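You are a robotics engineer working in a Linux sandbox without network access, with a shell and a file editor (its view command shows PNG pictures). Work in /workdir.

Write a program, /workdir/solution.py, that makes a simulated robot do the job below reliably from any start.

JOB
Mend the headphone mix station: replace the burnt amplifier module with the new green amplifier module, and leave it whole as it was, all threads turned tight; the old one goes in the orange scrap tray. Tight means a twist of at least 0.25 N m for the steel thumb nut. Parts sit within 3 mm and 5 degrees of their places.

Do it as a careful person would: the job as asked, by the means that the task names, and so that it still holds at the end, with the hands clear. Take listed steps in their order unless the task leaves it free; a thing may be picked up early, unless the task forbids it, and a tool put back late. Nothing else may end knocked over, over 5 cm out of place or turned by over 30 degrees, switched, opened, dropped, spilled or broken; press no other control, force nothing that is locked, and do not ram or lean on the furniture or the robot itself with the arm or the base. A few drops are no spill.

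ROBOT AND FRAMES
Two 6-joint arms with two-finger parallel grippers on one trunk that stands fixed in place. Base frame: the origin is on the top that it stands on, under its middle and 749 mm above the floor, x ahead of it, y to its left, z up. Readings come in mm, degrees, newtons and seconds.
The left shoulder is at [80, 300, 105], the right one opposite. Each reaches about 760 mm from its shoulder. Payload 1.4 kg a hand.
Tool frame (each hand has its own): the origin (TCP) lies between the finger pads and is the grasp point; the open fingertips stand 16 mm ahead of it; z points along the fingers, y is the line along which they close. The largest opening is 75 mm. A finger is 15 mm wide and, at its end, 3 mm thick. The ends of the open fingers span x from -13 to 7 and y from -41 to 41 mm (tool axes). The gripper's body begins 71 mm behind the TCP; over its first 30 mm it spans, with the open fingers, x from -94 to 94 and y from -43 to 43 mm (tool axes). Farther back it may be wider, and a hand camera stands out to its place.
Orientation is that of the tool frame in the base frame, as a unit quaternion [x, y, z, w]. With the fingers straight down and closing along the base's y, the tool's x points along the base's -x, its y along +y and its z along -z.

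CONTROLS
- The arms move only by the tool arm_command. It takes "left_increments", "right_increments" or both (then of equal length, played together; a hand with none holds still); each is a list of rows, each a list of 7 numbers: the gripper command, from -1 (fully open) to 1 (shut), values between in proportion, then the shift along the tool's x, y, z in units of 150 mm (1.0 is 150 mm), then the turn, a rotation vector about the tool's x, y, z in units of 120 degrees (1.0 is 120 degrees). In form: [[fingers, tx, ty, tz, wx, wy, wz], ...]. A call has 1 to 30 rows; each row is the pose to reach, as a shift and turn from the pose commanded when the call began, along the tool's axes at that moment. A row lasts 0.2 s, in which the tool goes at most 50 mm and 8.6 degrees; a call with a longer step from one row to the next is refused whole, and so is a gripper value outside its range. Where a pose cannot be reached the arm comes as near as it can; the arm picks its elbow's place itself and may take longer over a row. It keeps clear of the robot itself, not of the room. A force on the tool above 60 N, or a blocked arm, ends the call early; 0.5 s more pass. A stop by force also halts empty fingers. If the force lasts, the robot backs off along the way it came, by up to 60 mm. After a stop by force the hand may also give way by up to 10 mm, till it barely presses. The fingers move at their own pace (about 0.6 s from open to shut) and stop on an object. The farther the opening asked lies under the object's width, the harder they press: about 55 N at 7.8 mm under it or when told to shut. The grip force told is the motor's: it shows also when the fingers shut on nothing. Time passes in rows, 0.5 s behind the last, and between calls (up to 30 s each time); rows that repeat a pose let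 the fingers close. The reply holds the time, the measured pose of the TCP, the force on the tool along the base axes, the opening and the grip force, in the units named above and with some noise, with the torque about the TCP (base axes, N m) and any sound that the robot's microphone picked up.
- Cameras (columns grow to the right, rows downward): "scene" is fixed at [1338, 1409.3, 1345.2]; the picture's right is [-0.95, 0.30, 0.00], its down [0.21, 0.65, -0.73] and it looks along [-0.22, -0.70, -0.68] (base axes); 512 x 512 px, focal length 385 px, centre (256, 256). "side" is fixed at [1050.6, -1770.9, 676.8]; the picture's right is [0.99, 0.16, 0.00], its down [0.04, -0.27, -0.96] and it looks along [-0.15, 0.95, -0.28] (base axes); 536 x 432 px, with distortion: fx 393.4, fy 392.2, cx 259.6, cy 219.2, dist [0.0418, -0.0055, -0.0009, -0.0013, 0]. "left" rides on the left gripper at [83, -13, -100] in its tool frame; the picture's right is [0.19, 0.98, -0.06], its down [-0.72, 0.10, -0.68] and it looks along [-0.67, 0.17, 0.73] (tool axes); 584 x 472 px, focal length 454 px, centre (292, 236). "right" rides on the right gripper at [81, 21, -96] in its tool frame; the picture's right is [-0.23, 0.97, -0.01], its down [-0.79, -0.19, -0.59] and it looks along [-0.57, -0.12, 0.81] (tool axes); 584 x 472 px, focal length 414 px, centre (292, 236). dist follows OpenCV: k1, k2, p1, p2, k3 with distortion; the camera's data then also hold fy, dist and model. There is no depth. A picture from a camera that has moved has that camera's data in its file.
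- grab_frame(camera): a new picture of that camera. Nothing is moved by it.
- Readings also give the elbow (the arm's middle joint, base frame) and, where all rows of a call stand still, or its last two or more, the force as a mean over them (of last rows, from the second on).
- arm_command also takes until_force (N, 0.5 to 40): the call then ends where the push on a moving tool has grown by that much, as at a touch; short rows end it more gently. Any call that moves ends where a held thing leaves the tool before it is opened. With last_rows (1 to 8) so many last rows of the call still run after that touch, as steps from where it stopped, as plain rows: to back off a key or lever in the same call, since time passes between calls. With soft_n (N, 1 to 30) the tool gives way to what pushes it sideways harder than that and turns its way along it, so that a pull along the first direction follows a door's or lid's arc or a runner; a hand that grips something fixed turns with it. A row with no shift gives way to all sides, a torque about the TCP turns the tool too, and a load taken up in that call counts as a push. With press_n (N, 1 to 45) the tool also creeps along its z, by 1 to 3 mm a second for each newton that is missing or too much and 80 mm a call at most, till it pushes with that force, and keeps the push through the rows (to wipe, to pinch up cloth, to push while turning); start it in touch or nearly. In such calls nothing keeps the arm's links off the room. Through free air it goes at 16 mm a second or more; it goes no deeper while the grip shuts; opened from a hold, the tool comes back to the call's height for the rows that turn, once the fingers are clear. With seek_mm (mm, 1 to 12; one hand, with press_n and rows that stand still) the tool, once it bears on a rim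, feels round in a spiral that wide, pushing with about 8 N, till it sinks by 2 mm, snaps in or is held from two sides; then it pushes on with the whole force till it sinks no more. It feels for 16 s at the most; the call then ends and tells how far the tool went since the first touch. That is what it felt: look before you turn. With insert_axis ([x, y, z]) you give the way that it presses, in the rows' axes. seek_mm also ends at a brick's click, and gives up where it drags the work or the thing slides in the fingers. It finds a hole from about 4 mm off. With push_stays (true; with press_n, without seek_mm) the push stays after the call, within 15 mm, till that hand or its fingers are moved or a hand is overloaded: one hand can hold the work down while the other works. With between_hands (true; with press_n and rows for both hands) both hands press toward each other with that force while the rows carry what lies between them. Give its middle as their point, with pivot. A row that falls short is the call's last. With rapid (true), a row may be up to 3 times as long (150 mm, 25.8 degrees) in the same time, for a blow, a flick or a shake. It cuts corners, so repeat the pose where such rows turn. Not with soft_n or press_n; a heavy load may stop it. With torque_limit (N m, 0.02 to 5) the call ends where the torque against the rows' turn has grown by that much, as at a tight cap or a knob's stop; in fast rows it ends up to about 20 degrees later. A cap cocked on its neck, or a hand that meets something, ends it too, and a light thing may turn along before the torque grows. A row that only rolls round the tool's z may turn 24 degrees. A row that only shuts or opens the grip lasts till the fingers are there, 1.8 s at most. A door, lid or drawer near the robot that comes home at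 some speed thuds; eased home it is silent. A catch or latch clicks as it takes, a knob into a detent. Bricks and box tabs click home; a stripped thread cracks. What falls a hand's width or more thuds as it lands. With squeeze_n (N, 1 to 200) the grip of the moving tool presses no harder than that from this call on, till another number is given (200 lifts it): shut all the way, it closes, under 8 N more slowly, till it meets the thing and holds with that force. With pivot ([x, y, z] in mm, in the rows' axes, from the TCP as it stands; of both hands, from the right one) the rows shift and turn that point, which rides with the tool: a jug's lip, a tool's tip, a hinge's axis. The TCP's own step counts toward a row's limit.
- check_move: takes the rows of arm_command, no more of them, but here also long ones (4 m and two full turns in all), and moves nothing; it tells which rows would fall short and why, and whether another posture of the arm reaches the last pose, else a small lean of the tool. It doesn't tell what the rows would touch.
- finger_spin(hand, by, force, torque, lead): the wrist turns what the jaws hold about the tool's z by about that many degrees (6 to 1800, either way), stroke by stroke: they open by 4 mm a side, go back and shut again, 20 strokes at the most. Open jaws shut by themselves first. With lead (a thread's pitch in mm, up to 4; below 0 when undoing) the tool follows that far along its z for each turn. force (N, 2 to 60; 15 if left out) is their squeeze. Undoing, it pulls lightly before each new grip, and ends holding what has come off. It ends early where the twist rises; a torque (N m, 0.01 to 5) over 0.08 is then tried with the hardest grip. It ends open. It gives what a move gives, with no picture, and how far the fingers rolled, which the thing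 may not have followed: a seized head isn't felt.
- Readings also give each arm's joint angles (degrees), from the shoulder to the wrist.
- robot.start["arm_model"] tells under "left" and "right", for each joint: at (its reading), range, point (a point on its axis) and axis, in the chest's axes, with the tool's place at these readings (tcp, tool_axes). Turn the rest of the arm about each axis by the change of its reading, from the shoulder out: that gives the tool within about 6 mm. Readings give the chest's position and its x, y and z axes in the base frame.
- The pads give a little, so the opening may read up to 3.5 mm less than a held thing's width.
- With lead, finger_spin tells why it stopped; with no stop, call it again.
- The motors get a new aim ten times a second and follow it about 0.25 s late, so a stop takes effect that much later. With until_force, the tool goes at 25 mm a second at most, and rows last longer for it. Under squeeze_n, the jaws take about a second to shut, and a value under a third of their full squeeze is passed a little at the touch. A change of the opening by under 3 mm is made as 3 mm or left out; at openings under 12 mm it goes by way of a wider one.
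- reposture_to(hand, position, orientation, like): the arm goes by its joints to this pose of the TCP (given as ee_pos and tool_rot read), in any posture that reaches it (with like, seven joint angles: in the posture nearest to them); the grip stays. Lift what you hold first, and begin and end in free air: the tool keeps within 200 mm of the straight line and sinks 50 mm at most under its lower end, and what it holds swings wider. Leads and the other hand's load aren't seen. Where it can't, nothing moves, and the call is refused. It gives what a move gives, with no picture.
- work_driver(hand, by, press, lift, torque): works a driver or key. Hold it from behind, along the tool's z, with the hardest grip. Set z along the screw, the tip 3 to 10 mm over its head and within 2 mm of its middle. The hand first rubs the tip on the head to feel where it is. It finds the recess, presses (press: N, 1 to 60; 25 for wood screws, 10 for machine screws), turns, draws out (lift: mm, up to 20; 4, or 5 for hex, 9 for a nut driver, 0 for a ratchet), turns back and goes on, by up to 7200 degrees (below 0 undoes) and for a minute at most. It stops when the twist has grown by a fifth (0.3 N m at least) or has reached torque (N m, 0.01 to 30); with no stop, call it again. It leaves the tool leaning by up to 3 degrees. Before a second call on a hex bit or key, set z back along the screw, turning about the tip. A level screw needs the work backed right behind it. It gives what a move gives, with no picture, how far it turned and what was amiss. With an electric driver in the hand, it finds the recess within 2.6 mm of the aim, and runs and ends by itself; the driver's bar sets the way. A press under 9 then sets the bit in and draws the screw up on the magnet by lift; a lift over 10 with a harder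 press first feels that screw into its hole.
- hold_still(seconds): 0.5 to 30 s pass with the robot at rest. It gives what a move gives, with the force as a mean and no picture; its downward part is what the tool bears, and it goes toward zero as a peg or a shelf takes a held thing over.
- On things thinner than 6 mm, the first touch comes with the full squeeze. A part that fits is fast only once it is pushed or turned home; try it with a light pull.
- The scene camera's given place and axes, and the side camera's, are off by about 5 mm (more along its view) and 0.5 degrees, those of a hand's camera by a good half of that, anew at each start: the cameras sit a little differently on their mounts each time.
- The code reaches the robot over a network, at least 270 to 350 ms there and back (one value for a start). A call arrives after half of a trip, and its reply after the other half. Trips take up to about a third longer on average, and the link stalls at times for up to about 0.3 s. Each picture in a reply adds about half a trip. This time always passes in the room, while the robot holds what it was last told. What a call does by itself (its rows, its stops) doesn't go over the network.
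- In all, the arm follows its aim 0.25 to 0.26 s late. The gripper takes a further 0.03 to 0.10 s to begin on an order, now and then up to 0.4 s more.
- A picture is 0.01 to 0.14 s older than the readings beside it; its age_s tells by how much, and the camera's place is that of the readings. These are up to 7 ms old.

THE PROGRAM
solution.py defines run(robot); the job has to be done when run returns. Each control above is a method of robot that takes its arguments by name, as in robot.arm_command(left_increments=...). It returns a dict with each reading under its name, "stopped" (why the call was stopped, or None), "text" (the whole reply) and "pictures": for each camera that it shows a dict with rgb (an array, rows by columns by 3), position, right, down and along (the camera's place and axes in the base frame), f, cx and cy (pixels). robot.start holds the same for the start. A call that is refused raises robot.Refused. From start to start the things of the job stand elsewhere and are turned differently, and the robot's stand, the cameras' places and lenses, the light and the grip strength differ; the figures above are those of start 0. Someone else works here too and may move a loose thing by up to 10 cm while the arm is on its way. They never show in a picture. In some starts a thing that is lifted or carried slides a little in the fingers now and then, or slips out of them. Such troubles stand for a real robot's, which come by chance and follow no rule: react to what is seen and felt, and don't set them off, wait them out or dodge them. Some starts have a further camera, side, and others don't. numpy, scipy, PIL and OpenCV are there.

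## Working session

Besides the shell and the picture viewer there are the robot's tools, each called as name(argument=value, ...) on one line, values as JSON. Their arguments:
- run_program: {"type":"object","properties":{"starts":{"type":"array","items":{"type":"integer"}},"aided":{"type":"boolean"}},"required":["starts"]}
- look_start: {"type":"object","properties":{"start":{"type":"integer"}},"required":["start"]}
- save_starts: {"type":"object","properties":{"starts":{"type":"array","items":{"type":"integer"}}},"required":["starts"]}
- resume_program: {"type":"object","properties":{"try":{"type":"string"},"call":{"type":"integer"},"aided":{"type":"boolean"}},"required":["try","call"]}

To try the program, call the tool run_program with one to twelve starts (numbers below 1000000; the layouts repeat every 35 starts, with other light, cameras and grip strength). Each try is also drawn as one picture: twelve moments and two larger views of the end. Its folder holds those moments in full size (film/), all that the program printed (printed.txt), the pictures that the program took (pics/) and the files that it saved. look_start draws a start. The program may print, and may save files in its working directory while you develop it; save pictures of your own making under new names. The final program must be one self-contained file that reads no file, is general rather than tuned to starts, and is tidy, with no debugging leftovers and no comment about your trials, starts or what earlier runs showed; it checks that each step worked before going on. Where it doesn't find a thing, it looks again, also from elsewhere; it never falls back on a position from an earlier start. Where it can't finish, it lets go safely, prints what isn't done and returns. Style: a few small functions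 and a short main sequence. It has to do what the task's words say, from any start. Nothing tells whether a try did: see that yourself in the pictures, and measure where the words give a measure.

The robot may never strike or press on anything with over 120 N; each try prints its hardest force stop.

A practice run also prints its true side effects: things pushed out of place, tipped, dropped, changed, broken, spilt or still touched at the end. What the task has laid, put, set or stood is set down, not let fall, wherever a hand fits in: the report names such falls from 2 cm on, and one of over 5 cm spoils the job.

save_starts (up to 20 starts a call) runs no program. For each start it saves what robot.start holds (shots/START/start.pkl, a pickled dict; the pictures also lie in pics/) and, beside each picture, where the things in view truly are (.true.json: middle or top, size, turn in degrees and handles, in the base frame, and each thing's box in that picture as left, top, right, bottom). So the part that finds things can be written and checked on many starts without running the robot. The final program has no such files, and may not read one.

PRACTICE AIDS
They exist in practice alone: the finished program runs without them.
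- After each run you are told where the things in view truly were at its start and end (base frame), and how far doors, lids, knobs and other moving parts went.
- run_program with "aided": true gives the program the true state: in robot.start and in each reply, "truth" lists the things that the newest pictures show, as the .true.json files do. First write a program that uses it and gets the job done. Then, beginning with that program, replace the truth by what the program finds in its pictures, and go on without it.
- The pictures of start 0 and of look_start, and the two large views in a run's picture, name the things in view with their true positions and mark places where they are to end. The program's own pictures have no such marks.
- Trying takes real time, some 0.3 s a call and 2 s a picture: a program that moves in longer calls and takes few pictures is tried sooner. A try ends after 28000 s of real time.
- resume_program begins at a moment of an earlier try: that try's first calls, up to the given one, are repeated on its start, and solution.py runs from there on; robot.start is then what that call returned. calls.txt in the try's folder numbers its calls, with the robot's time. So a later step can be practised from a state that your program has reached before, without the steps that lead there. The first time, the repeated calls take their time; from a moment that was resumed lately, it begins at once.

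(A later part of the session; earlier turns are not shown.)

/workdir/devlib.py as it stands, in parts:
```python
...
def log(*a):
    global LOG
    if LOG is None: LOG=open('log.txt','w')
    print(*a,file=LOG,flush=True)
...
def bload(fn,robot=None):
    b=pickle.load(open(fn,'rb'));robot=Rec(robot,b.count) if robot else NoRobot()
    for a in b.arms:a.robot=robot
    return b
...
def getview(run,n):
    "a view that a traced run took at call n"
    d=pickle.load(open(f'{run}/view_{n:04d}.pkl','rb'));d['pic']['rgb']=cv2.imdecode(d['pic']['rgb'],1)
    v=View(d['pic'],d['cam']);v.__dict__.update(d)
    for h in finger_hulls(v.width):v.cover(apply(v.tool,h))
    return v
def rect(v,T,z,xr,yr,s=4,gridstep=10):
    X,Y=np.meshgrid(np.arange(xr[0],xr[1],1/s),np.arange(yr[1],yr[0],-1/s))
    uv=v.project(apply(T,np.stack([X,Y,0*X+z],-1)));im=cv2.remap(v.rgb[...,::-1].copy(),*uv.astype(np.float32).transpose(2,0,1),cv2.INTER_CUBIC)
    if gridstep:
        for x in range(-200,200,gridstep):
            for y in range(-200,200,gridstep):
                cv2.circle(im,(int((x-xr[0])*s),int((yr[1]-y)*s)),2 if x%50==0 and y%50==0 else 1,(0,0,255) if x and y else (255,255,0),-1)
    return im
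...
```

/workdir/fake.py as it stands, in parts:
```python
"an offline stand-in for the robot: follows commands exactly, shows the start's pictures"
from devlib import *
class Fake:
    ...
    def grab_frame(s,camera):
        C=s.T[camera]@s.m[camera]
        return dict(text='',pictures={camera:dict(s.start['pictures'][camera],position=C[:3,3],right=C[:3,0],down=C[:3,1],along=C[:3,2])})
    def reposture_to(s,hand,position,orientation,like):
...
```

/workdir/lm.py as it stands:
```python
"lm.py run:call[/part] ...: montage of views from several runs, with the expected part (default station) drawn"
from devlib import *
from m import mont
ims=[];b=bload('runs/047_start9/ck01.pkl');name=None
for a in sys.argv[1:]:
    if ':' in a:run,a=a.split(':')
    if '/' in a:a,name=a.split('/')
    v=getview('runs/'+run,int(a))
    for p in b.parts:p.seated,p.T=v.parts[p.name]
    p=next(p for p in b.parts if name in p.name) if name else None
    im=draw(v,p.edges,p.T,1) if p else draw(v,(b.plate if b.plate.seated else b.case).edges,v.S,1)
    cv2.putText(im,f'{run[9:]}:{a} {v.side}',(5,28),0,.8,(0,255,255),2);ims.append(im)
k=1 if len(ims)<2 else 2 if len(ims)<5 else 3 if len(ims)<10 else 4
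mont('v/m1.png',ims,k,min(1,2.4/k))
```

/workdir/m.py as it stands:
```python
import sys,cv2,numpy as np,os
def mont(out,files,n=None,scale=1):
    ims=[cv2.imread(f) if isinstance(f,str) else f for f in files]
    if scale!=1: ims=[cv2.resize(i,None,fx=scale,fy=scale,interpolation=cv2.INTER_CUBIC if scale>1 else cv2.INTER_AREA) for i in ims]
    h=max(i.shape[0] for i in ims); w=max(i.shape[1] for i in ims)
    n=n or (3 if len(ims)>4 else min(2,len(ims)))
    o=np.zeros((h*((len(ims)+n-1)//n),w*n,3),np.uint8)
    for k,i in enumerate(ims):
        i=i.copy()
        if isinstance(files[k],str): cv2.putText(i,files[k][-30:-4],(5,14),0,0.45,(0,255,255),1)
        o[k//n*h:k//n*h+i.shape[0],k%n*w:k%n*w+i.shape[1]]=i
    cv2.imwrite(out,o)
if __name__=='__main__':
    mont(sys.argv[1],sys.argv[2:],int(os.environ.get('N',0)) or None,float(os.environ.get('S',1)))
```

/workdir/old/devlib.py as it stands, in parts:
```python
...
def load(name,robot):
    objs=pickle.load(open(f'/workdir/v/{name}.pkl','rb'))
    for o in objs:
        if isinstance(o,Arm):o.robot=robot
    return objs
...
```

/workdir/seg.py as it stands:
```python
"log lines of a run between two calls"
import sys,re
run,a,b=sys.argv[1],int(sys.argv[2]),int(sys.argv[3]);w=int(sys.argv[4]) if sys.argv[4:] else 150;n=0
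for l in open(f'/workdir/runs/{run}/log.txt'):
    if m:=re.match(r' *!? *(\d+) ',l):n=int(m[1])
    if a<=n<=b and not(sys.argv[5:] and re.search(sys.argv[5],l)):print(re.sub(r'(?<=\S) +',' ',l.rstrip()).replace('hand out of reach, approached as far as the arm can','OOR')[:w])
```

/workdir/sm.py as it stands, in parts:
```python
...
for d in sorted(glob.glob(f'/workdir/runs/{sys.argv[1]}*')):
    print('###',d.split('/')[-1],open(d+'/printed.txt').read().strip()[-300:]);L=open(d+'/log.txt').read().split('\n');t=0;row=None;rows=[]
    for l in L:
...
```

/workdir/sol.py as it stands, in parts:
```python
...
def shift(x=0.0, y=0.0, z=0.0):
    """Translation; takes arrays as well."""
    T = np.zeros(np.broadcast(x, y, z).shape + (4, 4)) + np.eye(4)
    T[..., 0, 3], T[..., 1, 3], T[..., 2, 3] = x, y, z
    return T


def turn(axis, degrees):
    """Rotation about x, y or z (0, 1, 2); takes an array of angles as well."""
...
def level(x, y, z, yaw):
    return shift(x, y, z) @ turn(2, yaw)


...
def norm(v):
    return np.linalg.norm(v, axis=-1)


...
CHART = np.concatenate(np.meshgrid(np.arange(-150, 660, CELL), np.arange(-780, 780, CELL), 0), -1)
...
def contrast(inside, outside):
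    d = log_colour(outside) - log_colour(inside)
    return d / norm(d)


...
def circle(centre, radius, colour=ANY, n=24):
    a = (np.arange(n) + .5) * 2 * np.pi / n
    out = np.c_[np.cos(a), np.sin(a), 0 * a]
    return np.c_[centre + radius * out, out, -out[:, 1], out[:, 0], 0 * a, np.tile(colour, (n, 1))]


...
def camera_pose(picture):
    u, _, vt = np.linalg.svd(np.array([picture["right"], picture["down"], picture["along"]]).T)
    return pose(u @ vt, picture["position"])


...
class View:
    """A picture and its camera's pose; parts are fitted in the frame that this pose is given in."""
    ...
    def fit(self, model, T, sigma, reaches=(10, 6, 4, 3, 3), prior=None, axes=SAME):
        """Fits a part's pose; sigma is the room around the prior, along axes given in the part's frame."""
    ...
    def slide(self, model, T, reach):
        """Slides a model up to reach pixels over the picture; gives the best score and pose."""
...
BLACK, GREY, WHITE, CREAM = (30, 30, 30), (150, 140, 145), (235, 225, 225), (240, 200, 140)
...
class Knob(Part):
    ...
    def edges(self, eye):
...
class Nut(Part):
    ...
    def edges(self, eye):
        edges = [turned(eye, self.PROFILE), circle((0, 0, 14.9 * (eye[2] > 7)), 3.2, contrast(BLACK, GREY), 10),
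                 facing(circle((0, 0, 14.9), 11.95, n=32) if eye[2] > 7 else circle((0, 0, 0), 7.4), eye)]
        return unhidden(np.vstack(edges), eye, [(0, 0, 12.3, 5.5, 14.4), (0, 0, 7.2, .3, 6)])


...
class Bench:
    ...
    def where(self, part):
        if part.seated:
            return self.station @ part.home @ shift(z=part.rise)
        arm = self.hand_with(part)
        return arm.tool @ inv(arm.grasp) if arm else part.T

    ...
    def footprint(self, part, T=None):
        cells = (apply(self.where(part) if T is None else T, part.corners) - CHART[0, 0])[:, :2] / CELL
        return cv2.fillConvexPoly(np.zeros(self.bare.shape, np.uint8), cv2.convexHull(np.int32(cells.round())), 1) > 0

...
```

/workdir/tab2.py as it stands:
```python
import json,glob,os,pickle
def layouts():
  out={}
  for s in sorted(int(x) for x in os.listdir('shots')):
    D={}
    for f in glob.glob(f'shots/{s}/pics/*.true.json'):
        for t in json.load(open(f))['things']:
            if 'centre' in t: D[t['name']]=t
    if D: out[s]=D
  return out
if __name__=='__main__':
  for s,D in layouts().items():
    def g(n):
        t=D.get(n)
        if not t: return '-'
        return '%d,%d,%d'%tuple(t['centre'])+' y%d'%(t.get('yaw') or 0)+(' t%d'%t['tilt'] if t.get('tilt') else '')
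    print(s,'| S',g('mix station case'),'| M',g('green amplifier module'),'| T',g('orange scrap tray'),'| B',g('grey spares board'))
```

View /workdir/v/m1.png

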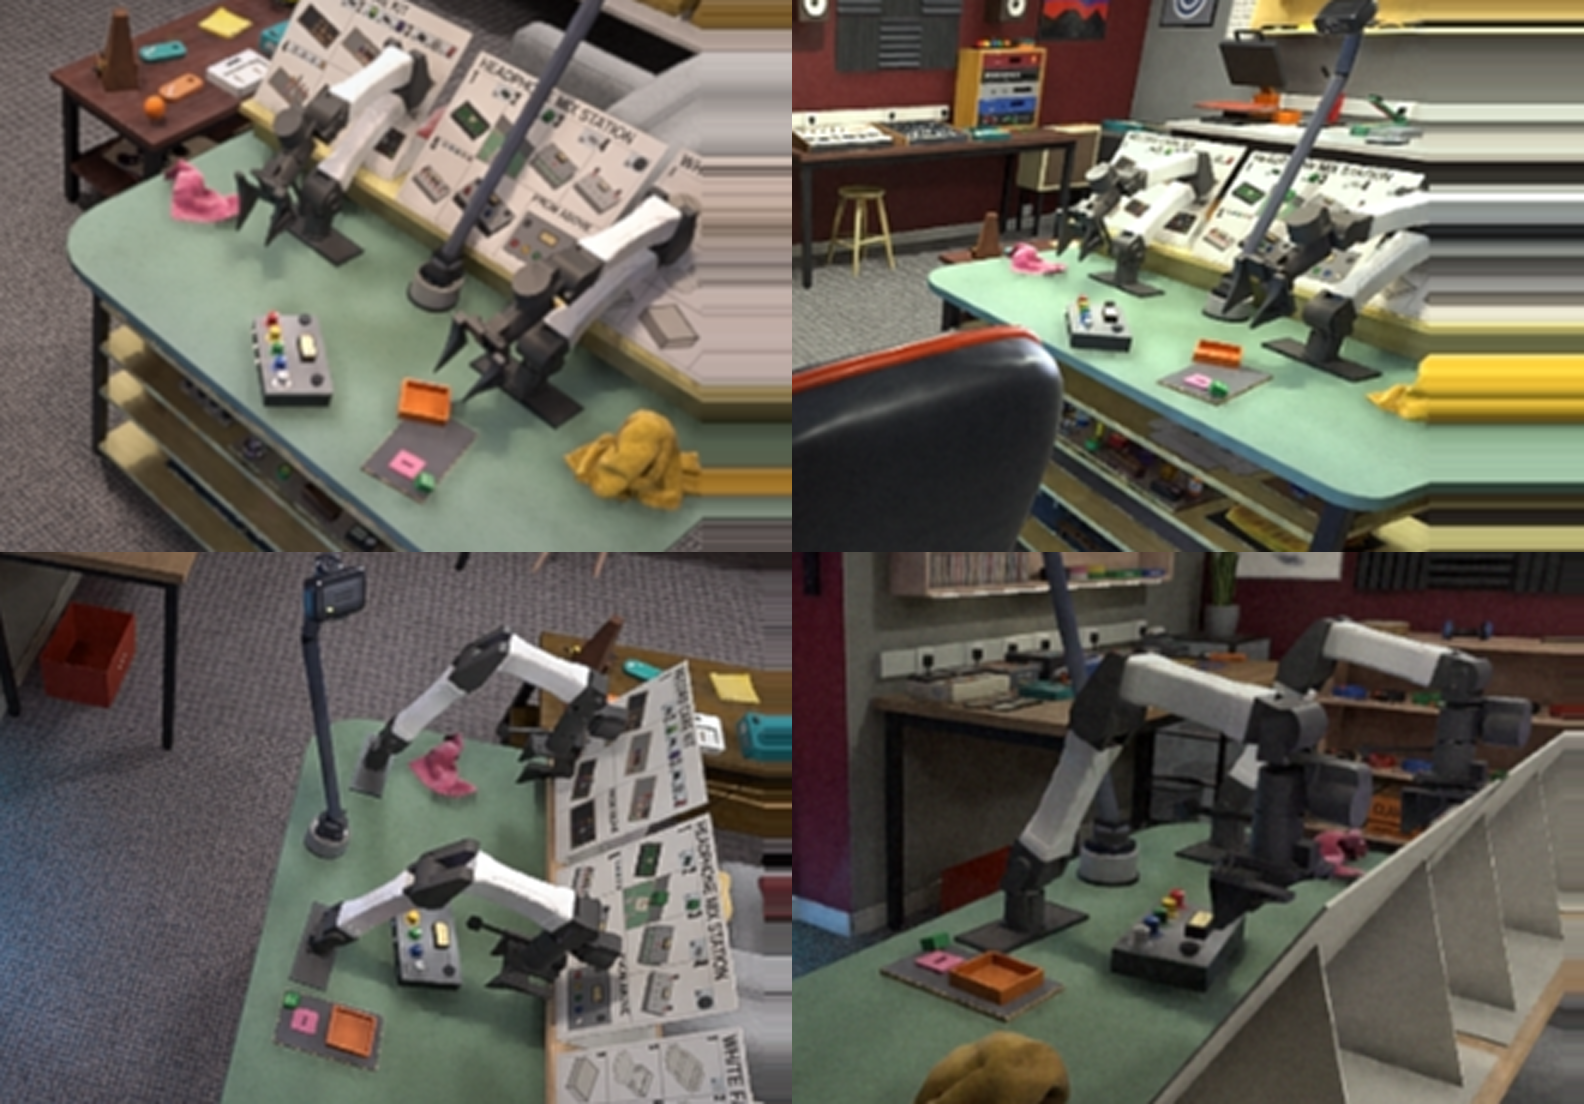

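```bash
cd /workdir && cat > x.py <<'EOF'
from devlib import *
from m import mont
from tab2 import layouts
L=layouts();ims=[]
for st in (0,2,3,6,8,13,16,17,19,21,22,25,29,31,34,49,30,12):
    s=pickle.load(open(f'shots/{st}/start.pkl','rb'));tz=L[st]['mix station case']['centre'][2]-29
    ps=[p for k,p in s['pictures'].items() if k in('scene','side')]
    p=max(ps,key=lambda p:(p['position'][0]>300)*p['position'][2]/norm(np.array(p['position']))**2*p['f'])
    v=View(p,camera_pose(p));T=turn(2,-90)
    im=rect(v,T,tz+101,(-750,750),(-300,60),.5,0)
    for x in(-50,-100,-150):
        for y in range(-700,701,100):cv2.circle(im,((750-y)//2,(60-x)//2),2 if x==-100 else 1,(0,0,255),-1)
    cv2.putText(im,str(st),(3,20),0,.7,(0,255,255),2);ims.append(im)
mont('v/m1.png',ims,2,1)
EOF
python x.py
```

```text
(no output)
```

View /workdir/v/m1.png

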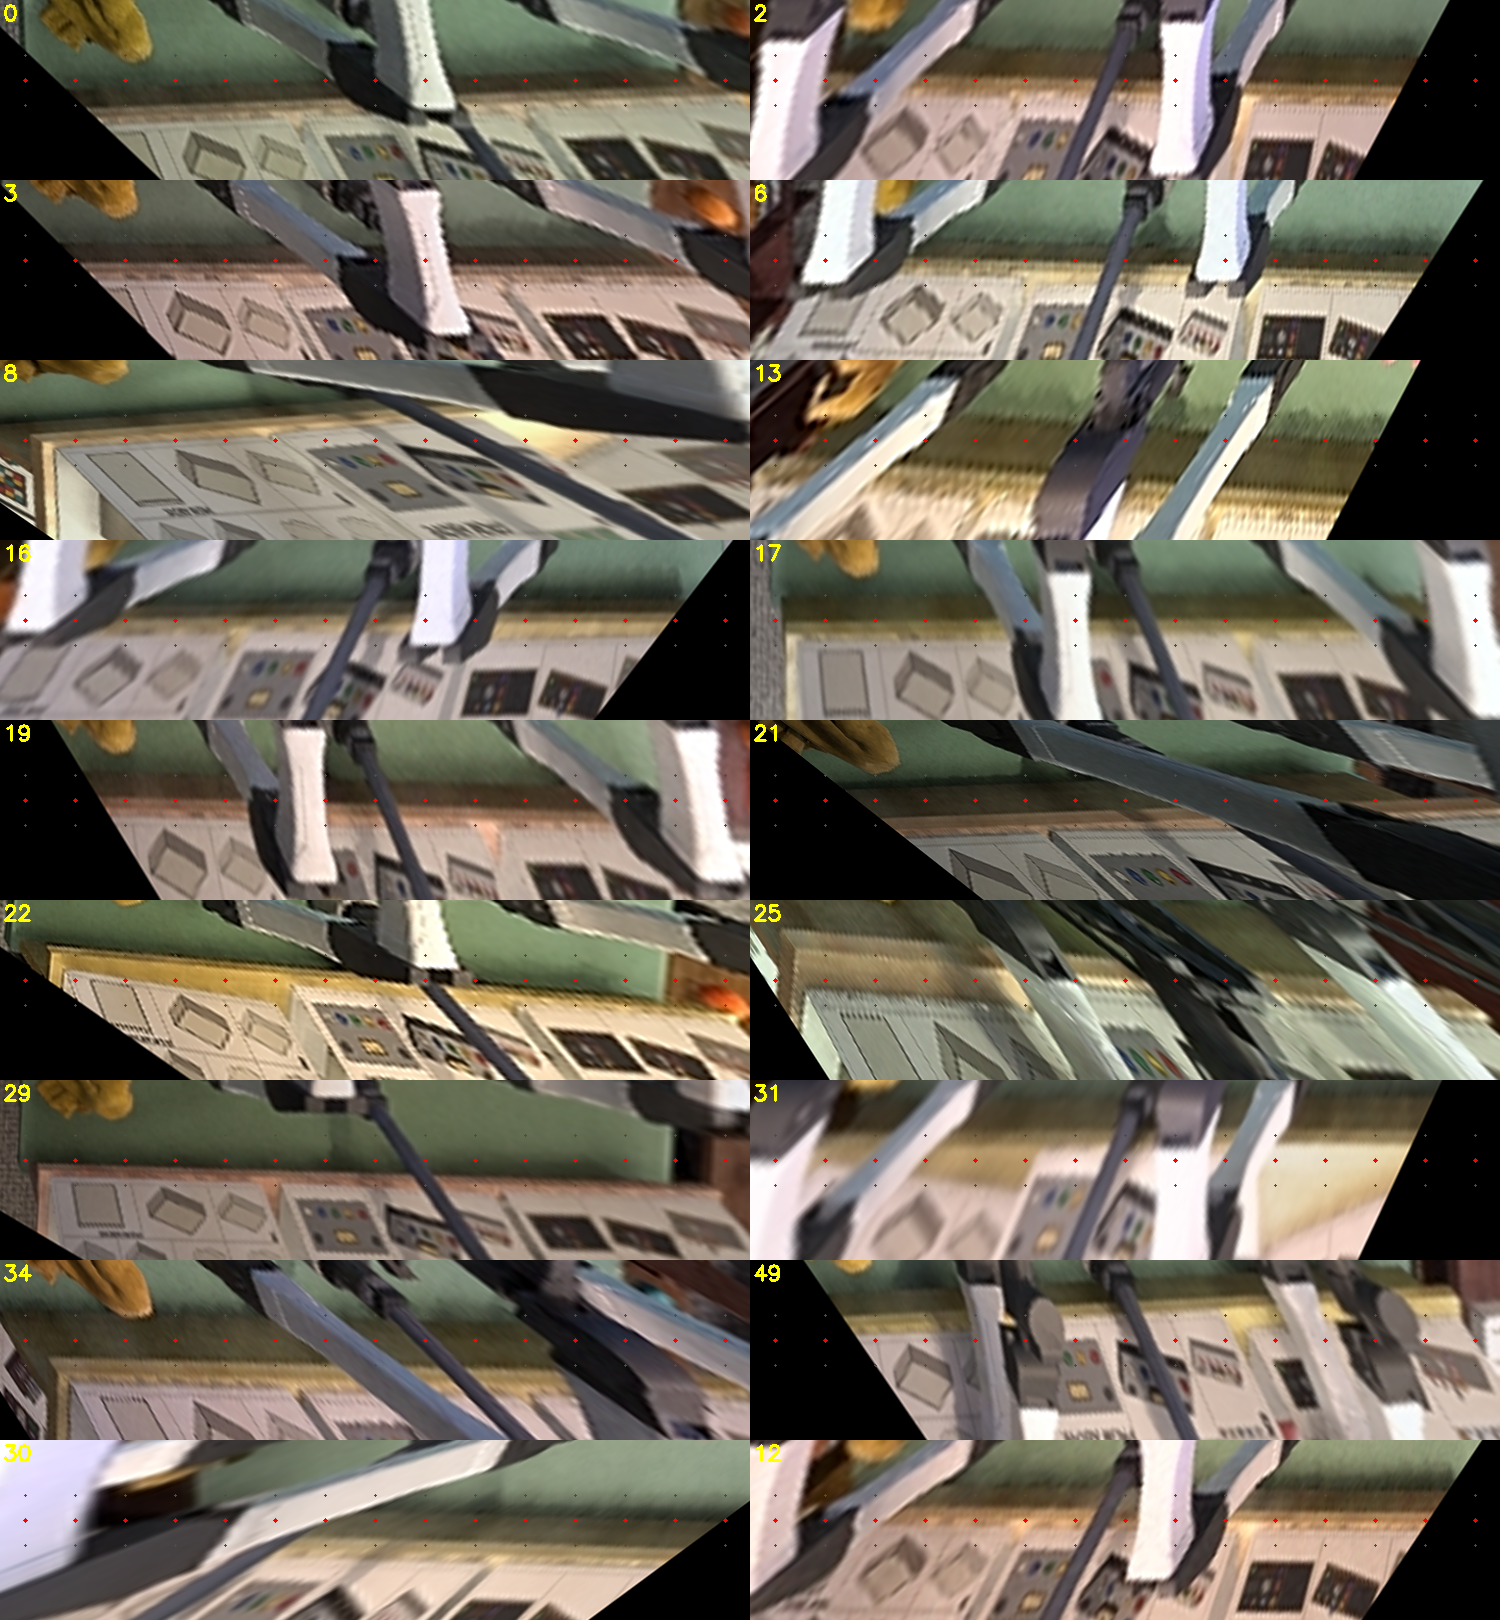

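```bash
cd /workdir && python seg.py 049_start44 1495 1612 170 'sight|anchor|trim|> recover|> find_station|x fetch|x pick_up|> fetch|> pick_up|push|pick_up |fetch ' | awk '{k=$1" "$2; if(k!=p)print; p=k}' | cut -c1-170| head -50; python seg.py 049_start44 1694 1747 170 'track|detect_near' | head -40; python lm.py 049_start44:1503/green 1533 1567 1703/white 1712 1747
```

```text
 1495 seat_error right yellow knob = [-0.58 -2.59]
== 16 put the green knob back
   1495 plan_pick green knob = right (0.0 0.0 21.5 y0.0 t180.0)
   1495 t2722 > take right green knob (0.0 0.0 21.5 y0.0 t180.0)
     1499 track green knob (419.5 -240.2 -4.4 y-76.1 t0.2) = M0.88/63 (419.6 -240.9 -5.2 y-75.5 t0.6)
    1499 locate green knob = True (419.6 -240.9 -5.2 y-75.5 t0.6)
     1503 track green knob (419.6 -240.9 -5.2 y-75.5 t0.6) = M0.58/42 (419.7 -239.6 -7.4 y-74.7 t0.6)
     1503 detect_near green knob (419.6 -240.9 -5.2 y-75.5 t0.6) = M0.56/41 (419.6 -239.6 -7.4 y-74.8 t0.8)
    1503 locate green knob = False (419.6 -240.9 -5.2 y-75.5 t0.6)
    1503 x take: the green knob is not where it was
   1513 t2747 > find green knob
     1518 track green knob (419.6 -240.9 -5.2 y-75.5 t0.6) = M0.74/53 (418.8 -238.6 -5.6 y-77.4 t0.5)
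     1518 detect_near green knob (419.6 -240.9 -5.2 y-75.5 t0.6) = M0.72/52 (418.8 -238.6 -5.3 y-76.8 t0.3)
     1518 track green knob (418.8 -238.6 -5.6 y-77.4 t0.5) = M0.74/53 (418.8 -238.6 -5.5 y-77.1 t0.3)
     1523 track green knob (419.6 -240.9 -5.2 y-75.5 t0.6) = M0.76/56 (418.2 -240.6 -3.3 y-75.9 t0.8)
     1523 detect_near green knob (419.6 -240.9 -5.2 y-75.5 t0.6) = M0.76/56 (418.2 -240.6 -3.4 y-75.8 t0.7)
     1523 track green knob (418.8 -238.6 -5.6 y-77.4 t0.5) = M0.74/53 (418.8 -238.6 -5.5 y-77.1 t0.3)
    1523 confirm green knob (419.6 -240.9 -5.2 y-75.5 t0.6) = True cpu6
   1523 plan_pick green knob = right (0.0 0.0 21.5 y0.0 t180.0)
   1523 t2772 > take right green knob (0.0 0.0 21.5 y0.0 t180.0)
     1529 track green knob (418.9 -238.7 -5.8 y-77.2 t0.3) = M0.75/54 (418.9 -239.2 -5.3 y-76.4 t1.0)
     1529 detect_near green knob (418.9 -238.7 -5.8 y-77.2 t0.3) = M0.74/53 (418.9 -239.2 -5.4 y-75.9 t0.8)
    1529 locate green knob = True (418.9 -239.2 -5.3 y-76.4 t1.0)
     1533 track green knob (418.9 -239.2 -5.3 y-76.4 t1.0) = M0.57/41 (418.4 -238.9 -6.4 y-75.4 t0.8)
     1533 detect_near green knob (418.9 -239.2 -5.3 y-76.4 t1.0) = M0.51/37 (417.2 -238.8 -4.3 y-75.2 t0.6)
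    1533 locate green knob = False (418.9 -239.2 -5.3 y-76.4 t1.0)
    1533 x take: the green knob is not where it was
   1543 t2808 > find green knob
     1550 track green knob (418.9 -239.2 -5.3 y-76.4 t1.0) = M0.70/64 (418.4 -238.7 0.0 y-74.9 t1.3)
     1550 detect_near green knob (418.9 -239.2 -5.3 y-76.4 t1.0) = M0.89/41 (418.6 -238.7 3.8 y-152.3 t170.9)
     1550 track green knob (418.4 -238.7 0.0 y-74.9 t1.3) = M0.61/59 (418.4 -238.7 1.2 y-73.3 t2.0)
     1555 track green knob (418.9 -239.2 -5.3 y-76.4 t1.0) = M0.80/60 (419.0 -241.9 -6.7 y-77.0 t0.3)
     1555 detect_near green knob (418.9 -239.2 -5.3 y-76.4 t1.0) = M0.80/60 (419.0 -242.0 -7.0 y-76.5 t0.5)
     1555 track green knob (418.4 -238.7 0.0 y-74.9 t1.3) = M0.61/59 (418.4 -238.7 1.2 y-73.3 t2.0)
    1555 confirm green knob (418.9 -239.2 -5.3 y-76.4 t1.0) = True cpu6
   1555 plan_pick green knob = right (0.0 0.0 21.5 y0.0 t180.0)
   1555 t2835 > take right green knob (0.0 0.0 21.5 y0.0 t180.0)
     1562 track green knob (419.0 -241.9 -6.8 y-76.7 t0.4) = M0.82/59 (419.5 -240.1 -3.0 y-75.7 t0.6)
    1562 locate green knob = True (419.5 -240.1 -3.0 y-75.7 t0.6)
     1567 track green knob (419.5 -240.1 -3.0 y-75.7 t0.6) = M0.66/48 (418.9 -238.3 -5.8 y-73.1 t0.6)
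     1567 detect_near green knob (419.5 -240.1 -3.0 y-75.7 t0.6) = M0.67/48 (418.9 -238.2 -6.2 y-74.3 t0.8)
    1567 locate green knob = False (419.5 -240.1 -3.0 y-75.7 t0.6)
    1567 x take: the green knob is not where it was
   1577 t2875 > find green knob
     1582 track green knob (419.5 -240.1 -3.0 y-75.7 t0.6) = M0.00/0 (418.6 -238.6 -3.5 y-75.7 t0.6)
     1582 detect_near green knob (419.5 -240.1 -3.0 y-75.7 t0.6) = M0.00/0 (420.2 -239.6 -2.0 y-70.0 t0.0)
     1587 track green knob (419.5 -240.1 -3.0 y-75.7 t0.6) = M0.70/52 (419.9 -239.3 -2.3 y-76.0 t0.4)
     1587 detect_near green knob (419.5 -240.1 -3.0 y-75.7 t0.6) = M0.69/51 (419.9 -239.3 -2.2 y-76.2 t0.4)
     1587 track green knob (419.9 -239.3 -2.3 y-76.0 t0.4) = M0.00/0 (418.6 -239.0 -2.3 y-76.0 t0.4)
     1592 track green knob (419.5 -240.1 -3.0 y-75.7 t0.6) = M0.75/54 (417.8 -240.0 -4.7 y-76.2 t0.4)
   1694 trim right (278.1 -307.3 53.9 y-75.1 t0.0) 0.31 = True [ 0.67 0.98 6.05 1.74 -0.09 -0.03]
   1695 check_hand right = M0.92/33 (279.3 -307.7 59.9 y-75.1 t1.7) [-0.02 -0.11 22.46 -0.08 -0.47 59.9 ] w19.7
   1695 sight right 0.78/99 [ 0.54 0.13 -0.52 0.12 -0.3 -0.22] moved [-0.02 -0.05 -0.03]
   1695 trim right (278.0 -307.3 53.9 y-75.1 t0.0) 0.33 = False [ 0.3 1.18 6.11 1.74 -0.03 0.11]
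  1696 touch_down right 0 <function seat_in_view at 0x7f = (278.0 -307.3 39.5 y-75.1 t0.0) F[-1.3 -0.1 1.2] w19.7 seat[-1.14 -1.44 9.91 -1.27 0.95 0.26]
   ! 1697 ['heard: snap']
  1697 push right 22 [ -2.54 0.7 119.35 62.43 1.05 12.01] = F[ 2.1 -2. 25.6] w19.7 seat[-1.09 -2.09 -1.29 -1.64 0.83 0.15]
  1698 push right 0 [ -2.54 0.7 119.35 62.43 1.05 12.01] = F[ 0.6 -0.8 2.6] w19.7 seat[-1.11 -1.76 0.72 -1.32 0.92 0.14]
 1698 enter right 22 = [ -2.54 0.7 119.35 62.43 1.05 12.01]
 1698 t3067 > let_go right
  1703 sight right 0.74/128 [-0.26 -1.12 0.11 -0.17 -0.11 -0.02] moved [-0.08 -0.05 -0.01]
  1706 sight right 0.78/82 [ 0.36 -1.79 0.41 1.8 -1.29 0.21] moved [-0.19 -3.3 0.15]
  1709 sight right 0.81/125 [ 1.14 3.64 -0.6 0.2 -0.31 -0.07] moved [-0.04 2.6 -0.01]
  1712 sight right 0.83/90 [ 2.99 -1.66 -1.32 -0.88 -1.14 -0.48] moved [ 0.41 -0.18 -0.06]
  1712 x seat_error: the white knob is not in its place
 1712 x push_home: the white knob is not in its place
1712 t3089 > recover
 1715 t3093 > find_station
  1720 sight left 0.87/432 [-0.14 0.2 -1.33 0.2 0.09 -0.21] moved [ 0.14 0.12 -0.11]
1720 t3102 > push_home white knob
 1720 t3102 > fetch white knob
  1720 t3102 > pick_up white knob
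   1720 t3102 > find white knob
    1728 confirm white knob (277.3 -307.6 -4.4 y-75.1 t0.0) = True cpu5
    1728 x find: the white knob is on its seat
   1728 x pick_up: the white knob is on its seat
  1728 x fetch: the white knob is on its seat
 1728 x push_home: the white knob is on its seat
1728 t3122 > recover
 1731 t3127 > find_station
  1736 sight left 0.89/323 [ 0.19 -0.06 -0.34 -0.03 -0.18 0.04] moved [-0.03 -0.04 0.03]
1736 t3139 > push_home white knob
  1742 sight right 0.76/146 [ 0.57 -1.14 -0.34 -0.43 0.04 -0.19] moved [ 0.18 -0.28 -0.02]
  1745 sight right 0.86/127 [ 0.27 -0.23 -2.84 -0.94 -1.66 -0.16] moved [-0.11 0.02 -0.02]
 1745 seat_error right white knob = [-2.51 -2.54]Traceback (most recent call last):
  File "/workdir/lm.py", line 8, in <module>
    v=getview('runs/'+run,int(a))
  File "/workdir/devlib.py", line 44, in getview
    d=pickle.load(open(f'{run}/view_{n:04d}.pkl','rb'));d['pic']['rgb']=cv2.imdecode(d['pic']['rgb'],1)
                  ~~~~^^^^^^^^^^^^^^^^^^^^^^^^^^^^^^^^
FileNotFoundError: [Errno 2] No such file or directory: 'runs/049_start44/view_1747.pkl'
```

```bash
cd /workdir && python lm.py 049_start44:1503/green 1567 1582 1703/white 1706 1709 1712 1742 1745
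```

```text
(no output)
```

View /workdir/v/m1.png

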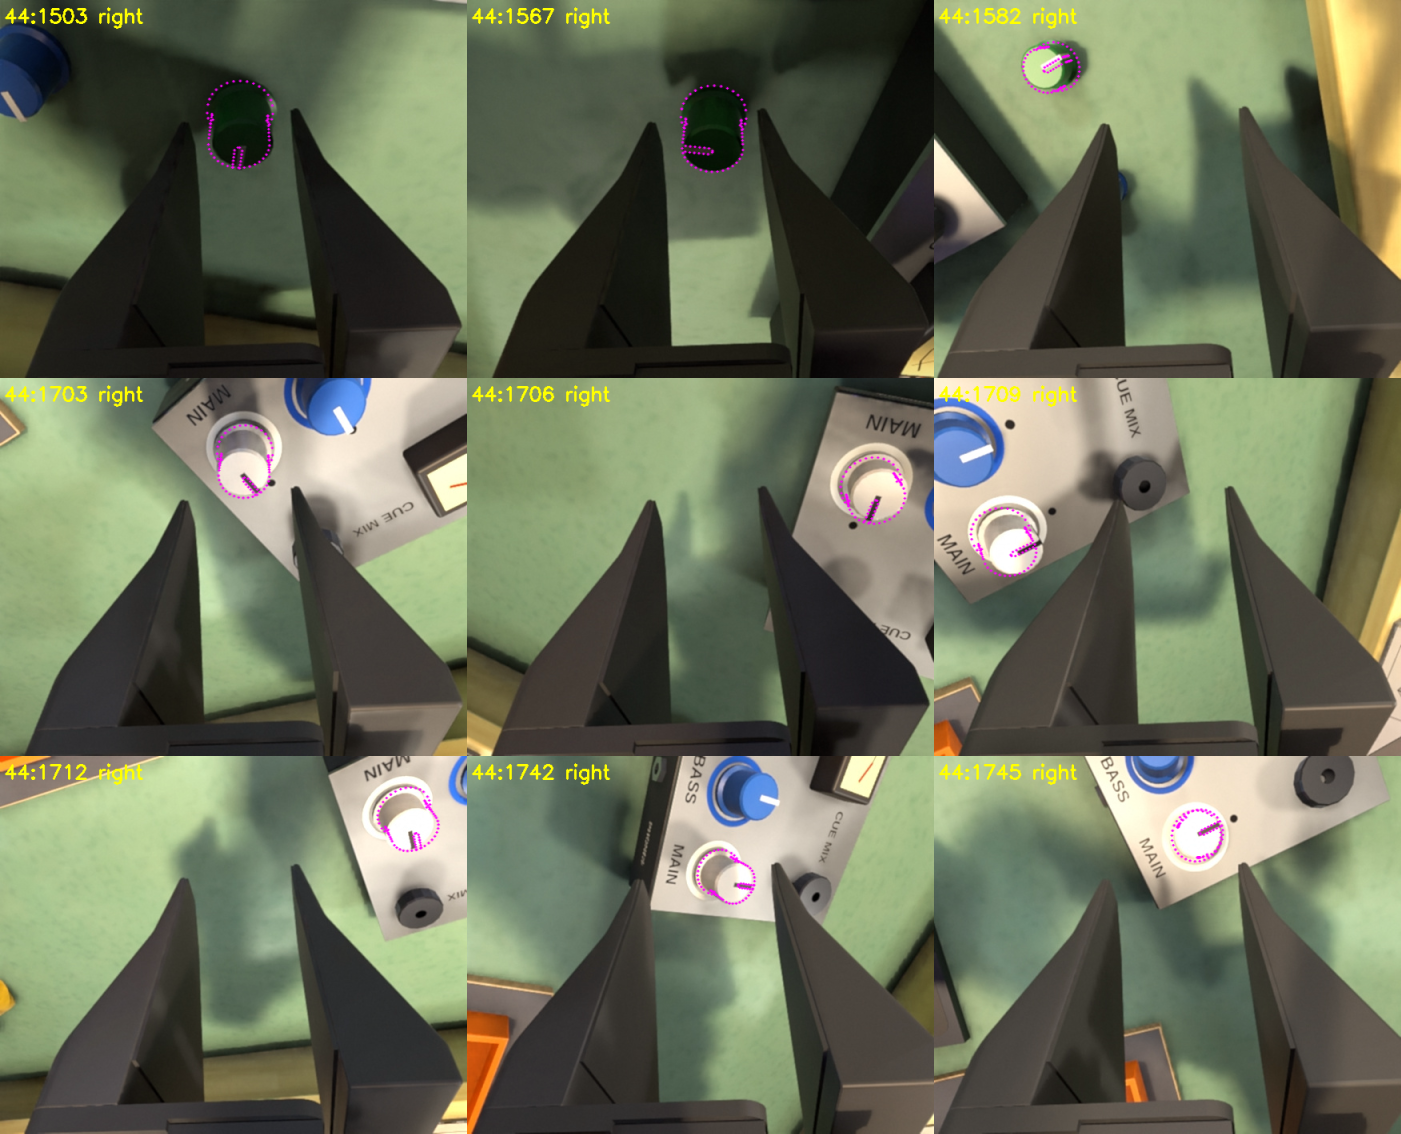

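```bash
cd /workdir && cat > x.py <<'EOF'
from devlib import *
import glob,re
b=bload('runs/049_start44/ck01.pkl');rng=np.random.default_rng(0)
def mk(mode):
    def f(self,eye):
        e=Knob.edges(self,eye);paint=contrast(BLACK if self.colour[1]>150 else WHITE,self.colour)
        o=norm(e[:,9:]-paint)>1e-4
        if mode==1:e[o,9:]=0
        if mode==2 and self.colour!=WHITE:e[o,9:]=contrast(self.colour,GREY)
        return e
    return f
R={}
for run in sorted(glob.glob('runs/04[79]*')):
    for l in open(run+'/log.txt'):
        if m:=re.match(r' *(\d+) locate (\w+ knob) = \w+ \((\S+) (\S+) (\S+) y(\S+) t(\S+)\)',l):
            if float(m[7])>10 or not os.path.exists(f'{run}/view_{int(m[1]):04d}.pkl'):continue
            v=getview(run,int(m[1]));p=next(p for p in b.parts if p.name==m[2]);T=level(*map(float,m.groups()[2:6]))
            r=[]
            for mode in range(3):
                e=functools.partial(mk(mode),p);G=shift(2,-2,1)@T@turn(2,3)
                M=v.fit(e,v.slide(e,G,45)[1],[10,10,10,1,1,10],(8,5,4,3,3));r+=[M.share,norm((M.T-T)[:3,3])]
            R.setdefault(m[2],[]).append(r)
for k,r in R.items():
    r=np.array(r);print(k,len(r),'share mean',r[:,::2].mean(0),'min',r[:,::2].min(0),'off',r[:,1::2].mean(0),r[:,1::2].max(0))
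EOF
OMP_NUM_THREADS=1 python x.py
```

```text
(no output)
```

```bash
cd /workdir && sed -i "s/l):$/re.sub(' +',' ',l)):/" x.py && grep -n "re.match" x.py | cut -c1-80 && OMP_NUM_THREADS=1 python x.py
```

```text
15:        if m:=re.match(r' *(\d+) locate (\w+ knob) = \w+ \((\S+) (\S+) (\S+) 
red knob 8 share mean [0.76 0.87 0.76] min [0.71 0.79 0.72] off [0.14 0.27 0.17] [0.33 0.51 0.32]
yellow knob 8 share mean [0.74 0.86 0.76] min [0.68 0.82 0.69] off [0.59 0.42 0.48] [1.17 0.66 0.85]
green knob 14 share mean [0.72 0.84 0.78] min [0.5  0.72 0.7 ] off [0.76 0.76 0.73] [3.27 2.84 3.03]
blue knob 8 share mean [0.8  0.87 0.81] min [0.76 0.82 0.78] off [0.19 0.45 0.28] [0.31 1.22 0.94]
white knob 8 share mean [0.81 0.81 0.81] min [0.67 0.67 0.67] off [0.26 0.26 0.26] [0.75 0.75 0.75]
```

```bash
cd /workdir && cat > x.py <<'EOF'
from devlib import *
from m import mont
import glob
ims=[]
for run in sorted(glob.glob('runs/04[79]*')):
    b=bload(run+'/ck01.pkl');known=b.bare.copy()
    for p,r in((b.case,190),(b.tray,150),(b.new,110)):known|=norm((CHART-b.where(p)[:3,3])[...,:2])<r
    k=cv2.morphologyEx(np.uint8(known),cv2.MORPH_CLOSE,np.ones((15,15)))>0
    im=np.zeros(CHART.shape,np.uint8);im[k]=(120,60,0);im[known]=(90,90,90);im[b.bare]=(90,200,90);im[b.reserved]=(0,200,200)
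    for p in(b.case,b.tray,b.new):im[b.footprint(p)]=(0,0,255)
    for y in(-300,0,300):cv2.circle(im,((150+60*(y!=0))//3,(780+y)//3),6,(255,255,255),1)
    im=np.ascontiguousarray(im.transpose(1,0,2)[::-1,::-1]);cv2.putText(im,run[5:],(3,20),0,.7,(0,255,255),2);ims.append(im)
mont('v/m1.png',ims,3,.9)
EOF
python x.py
```

```text
(no output)
```

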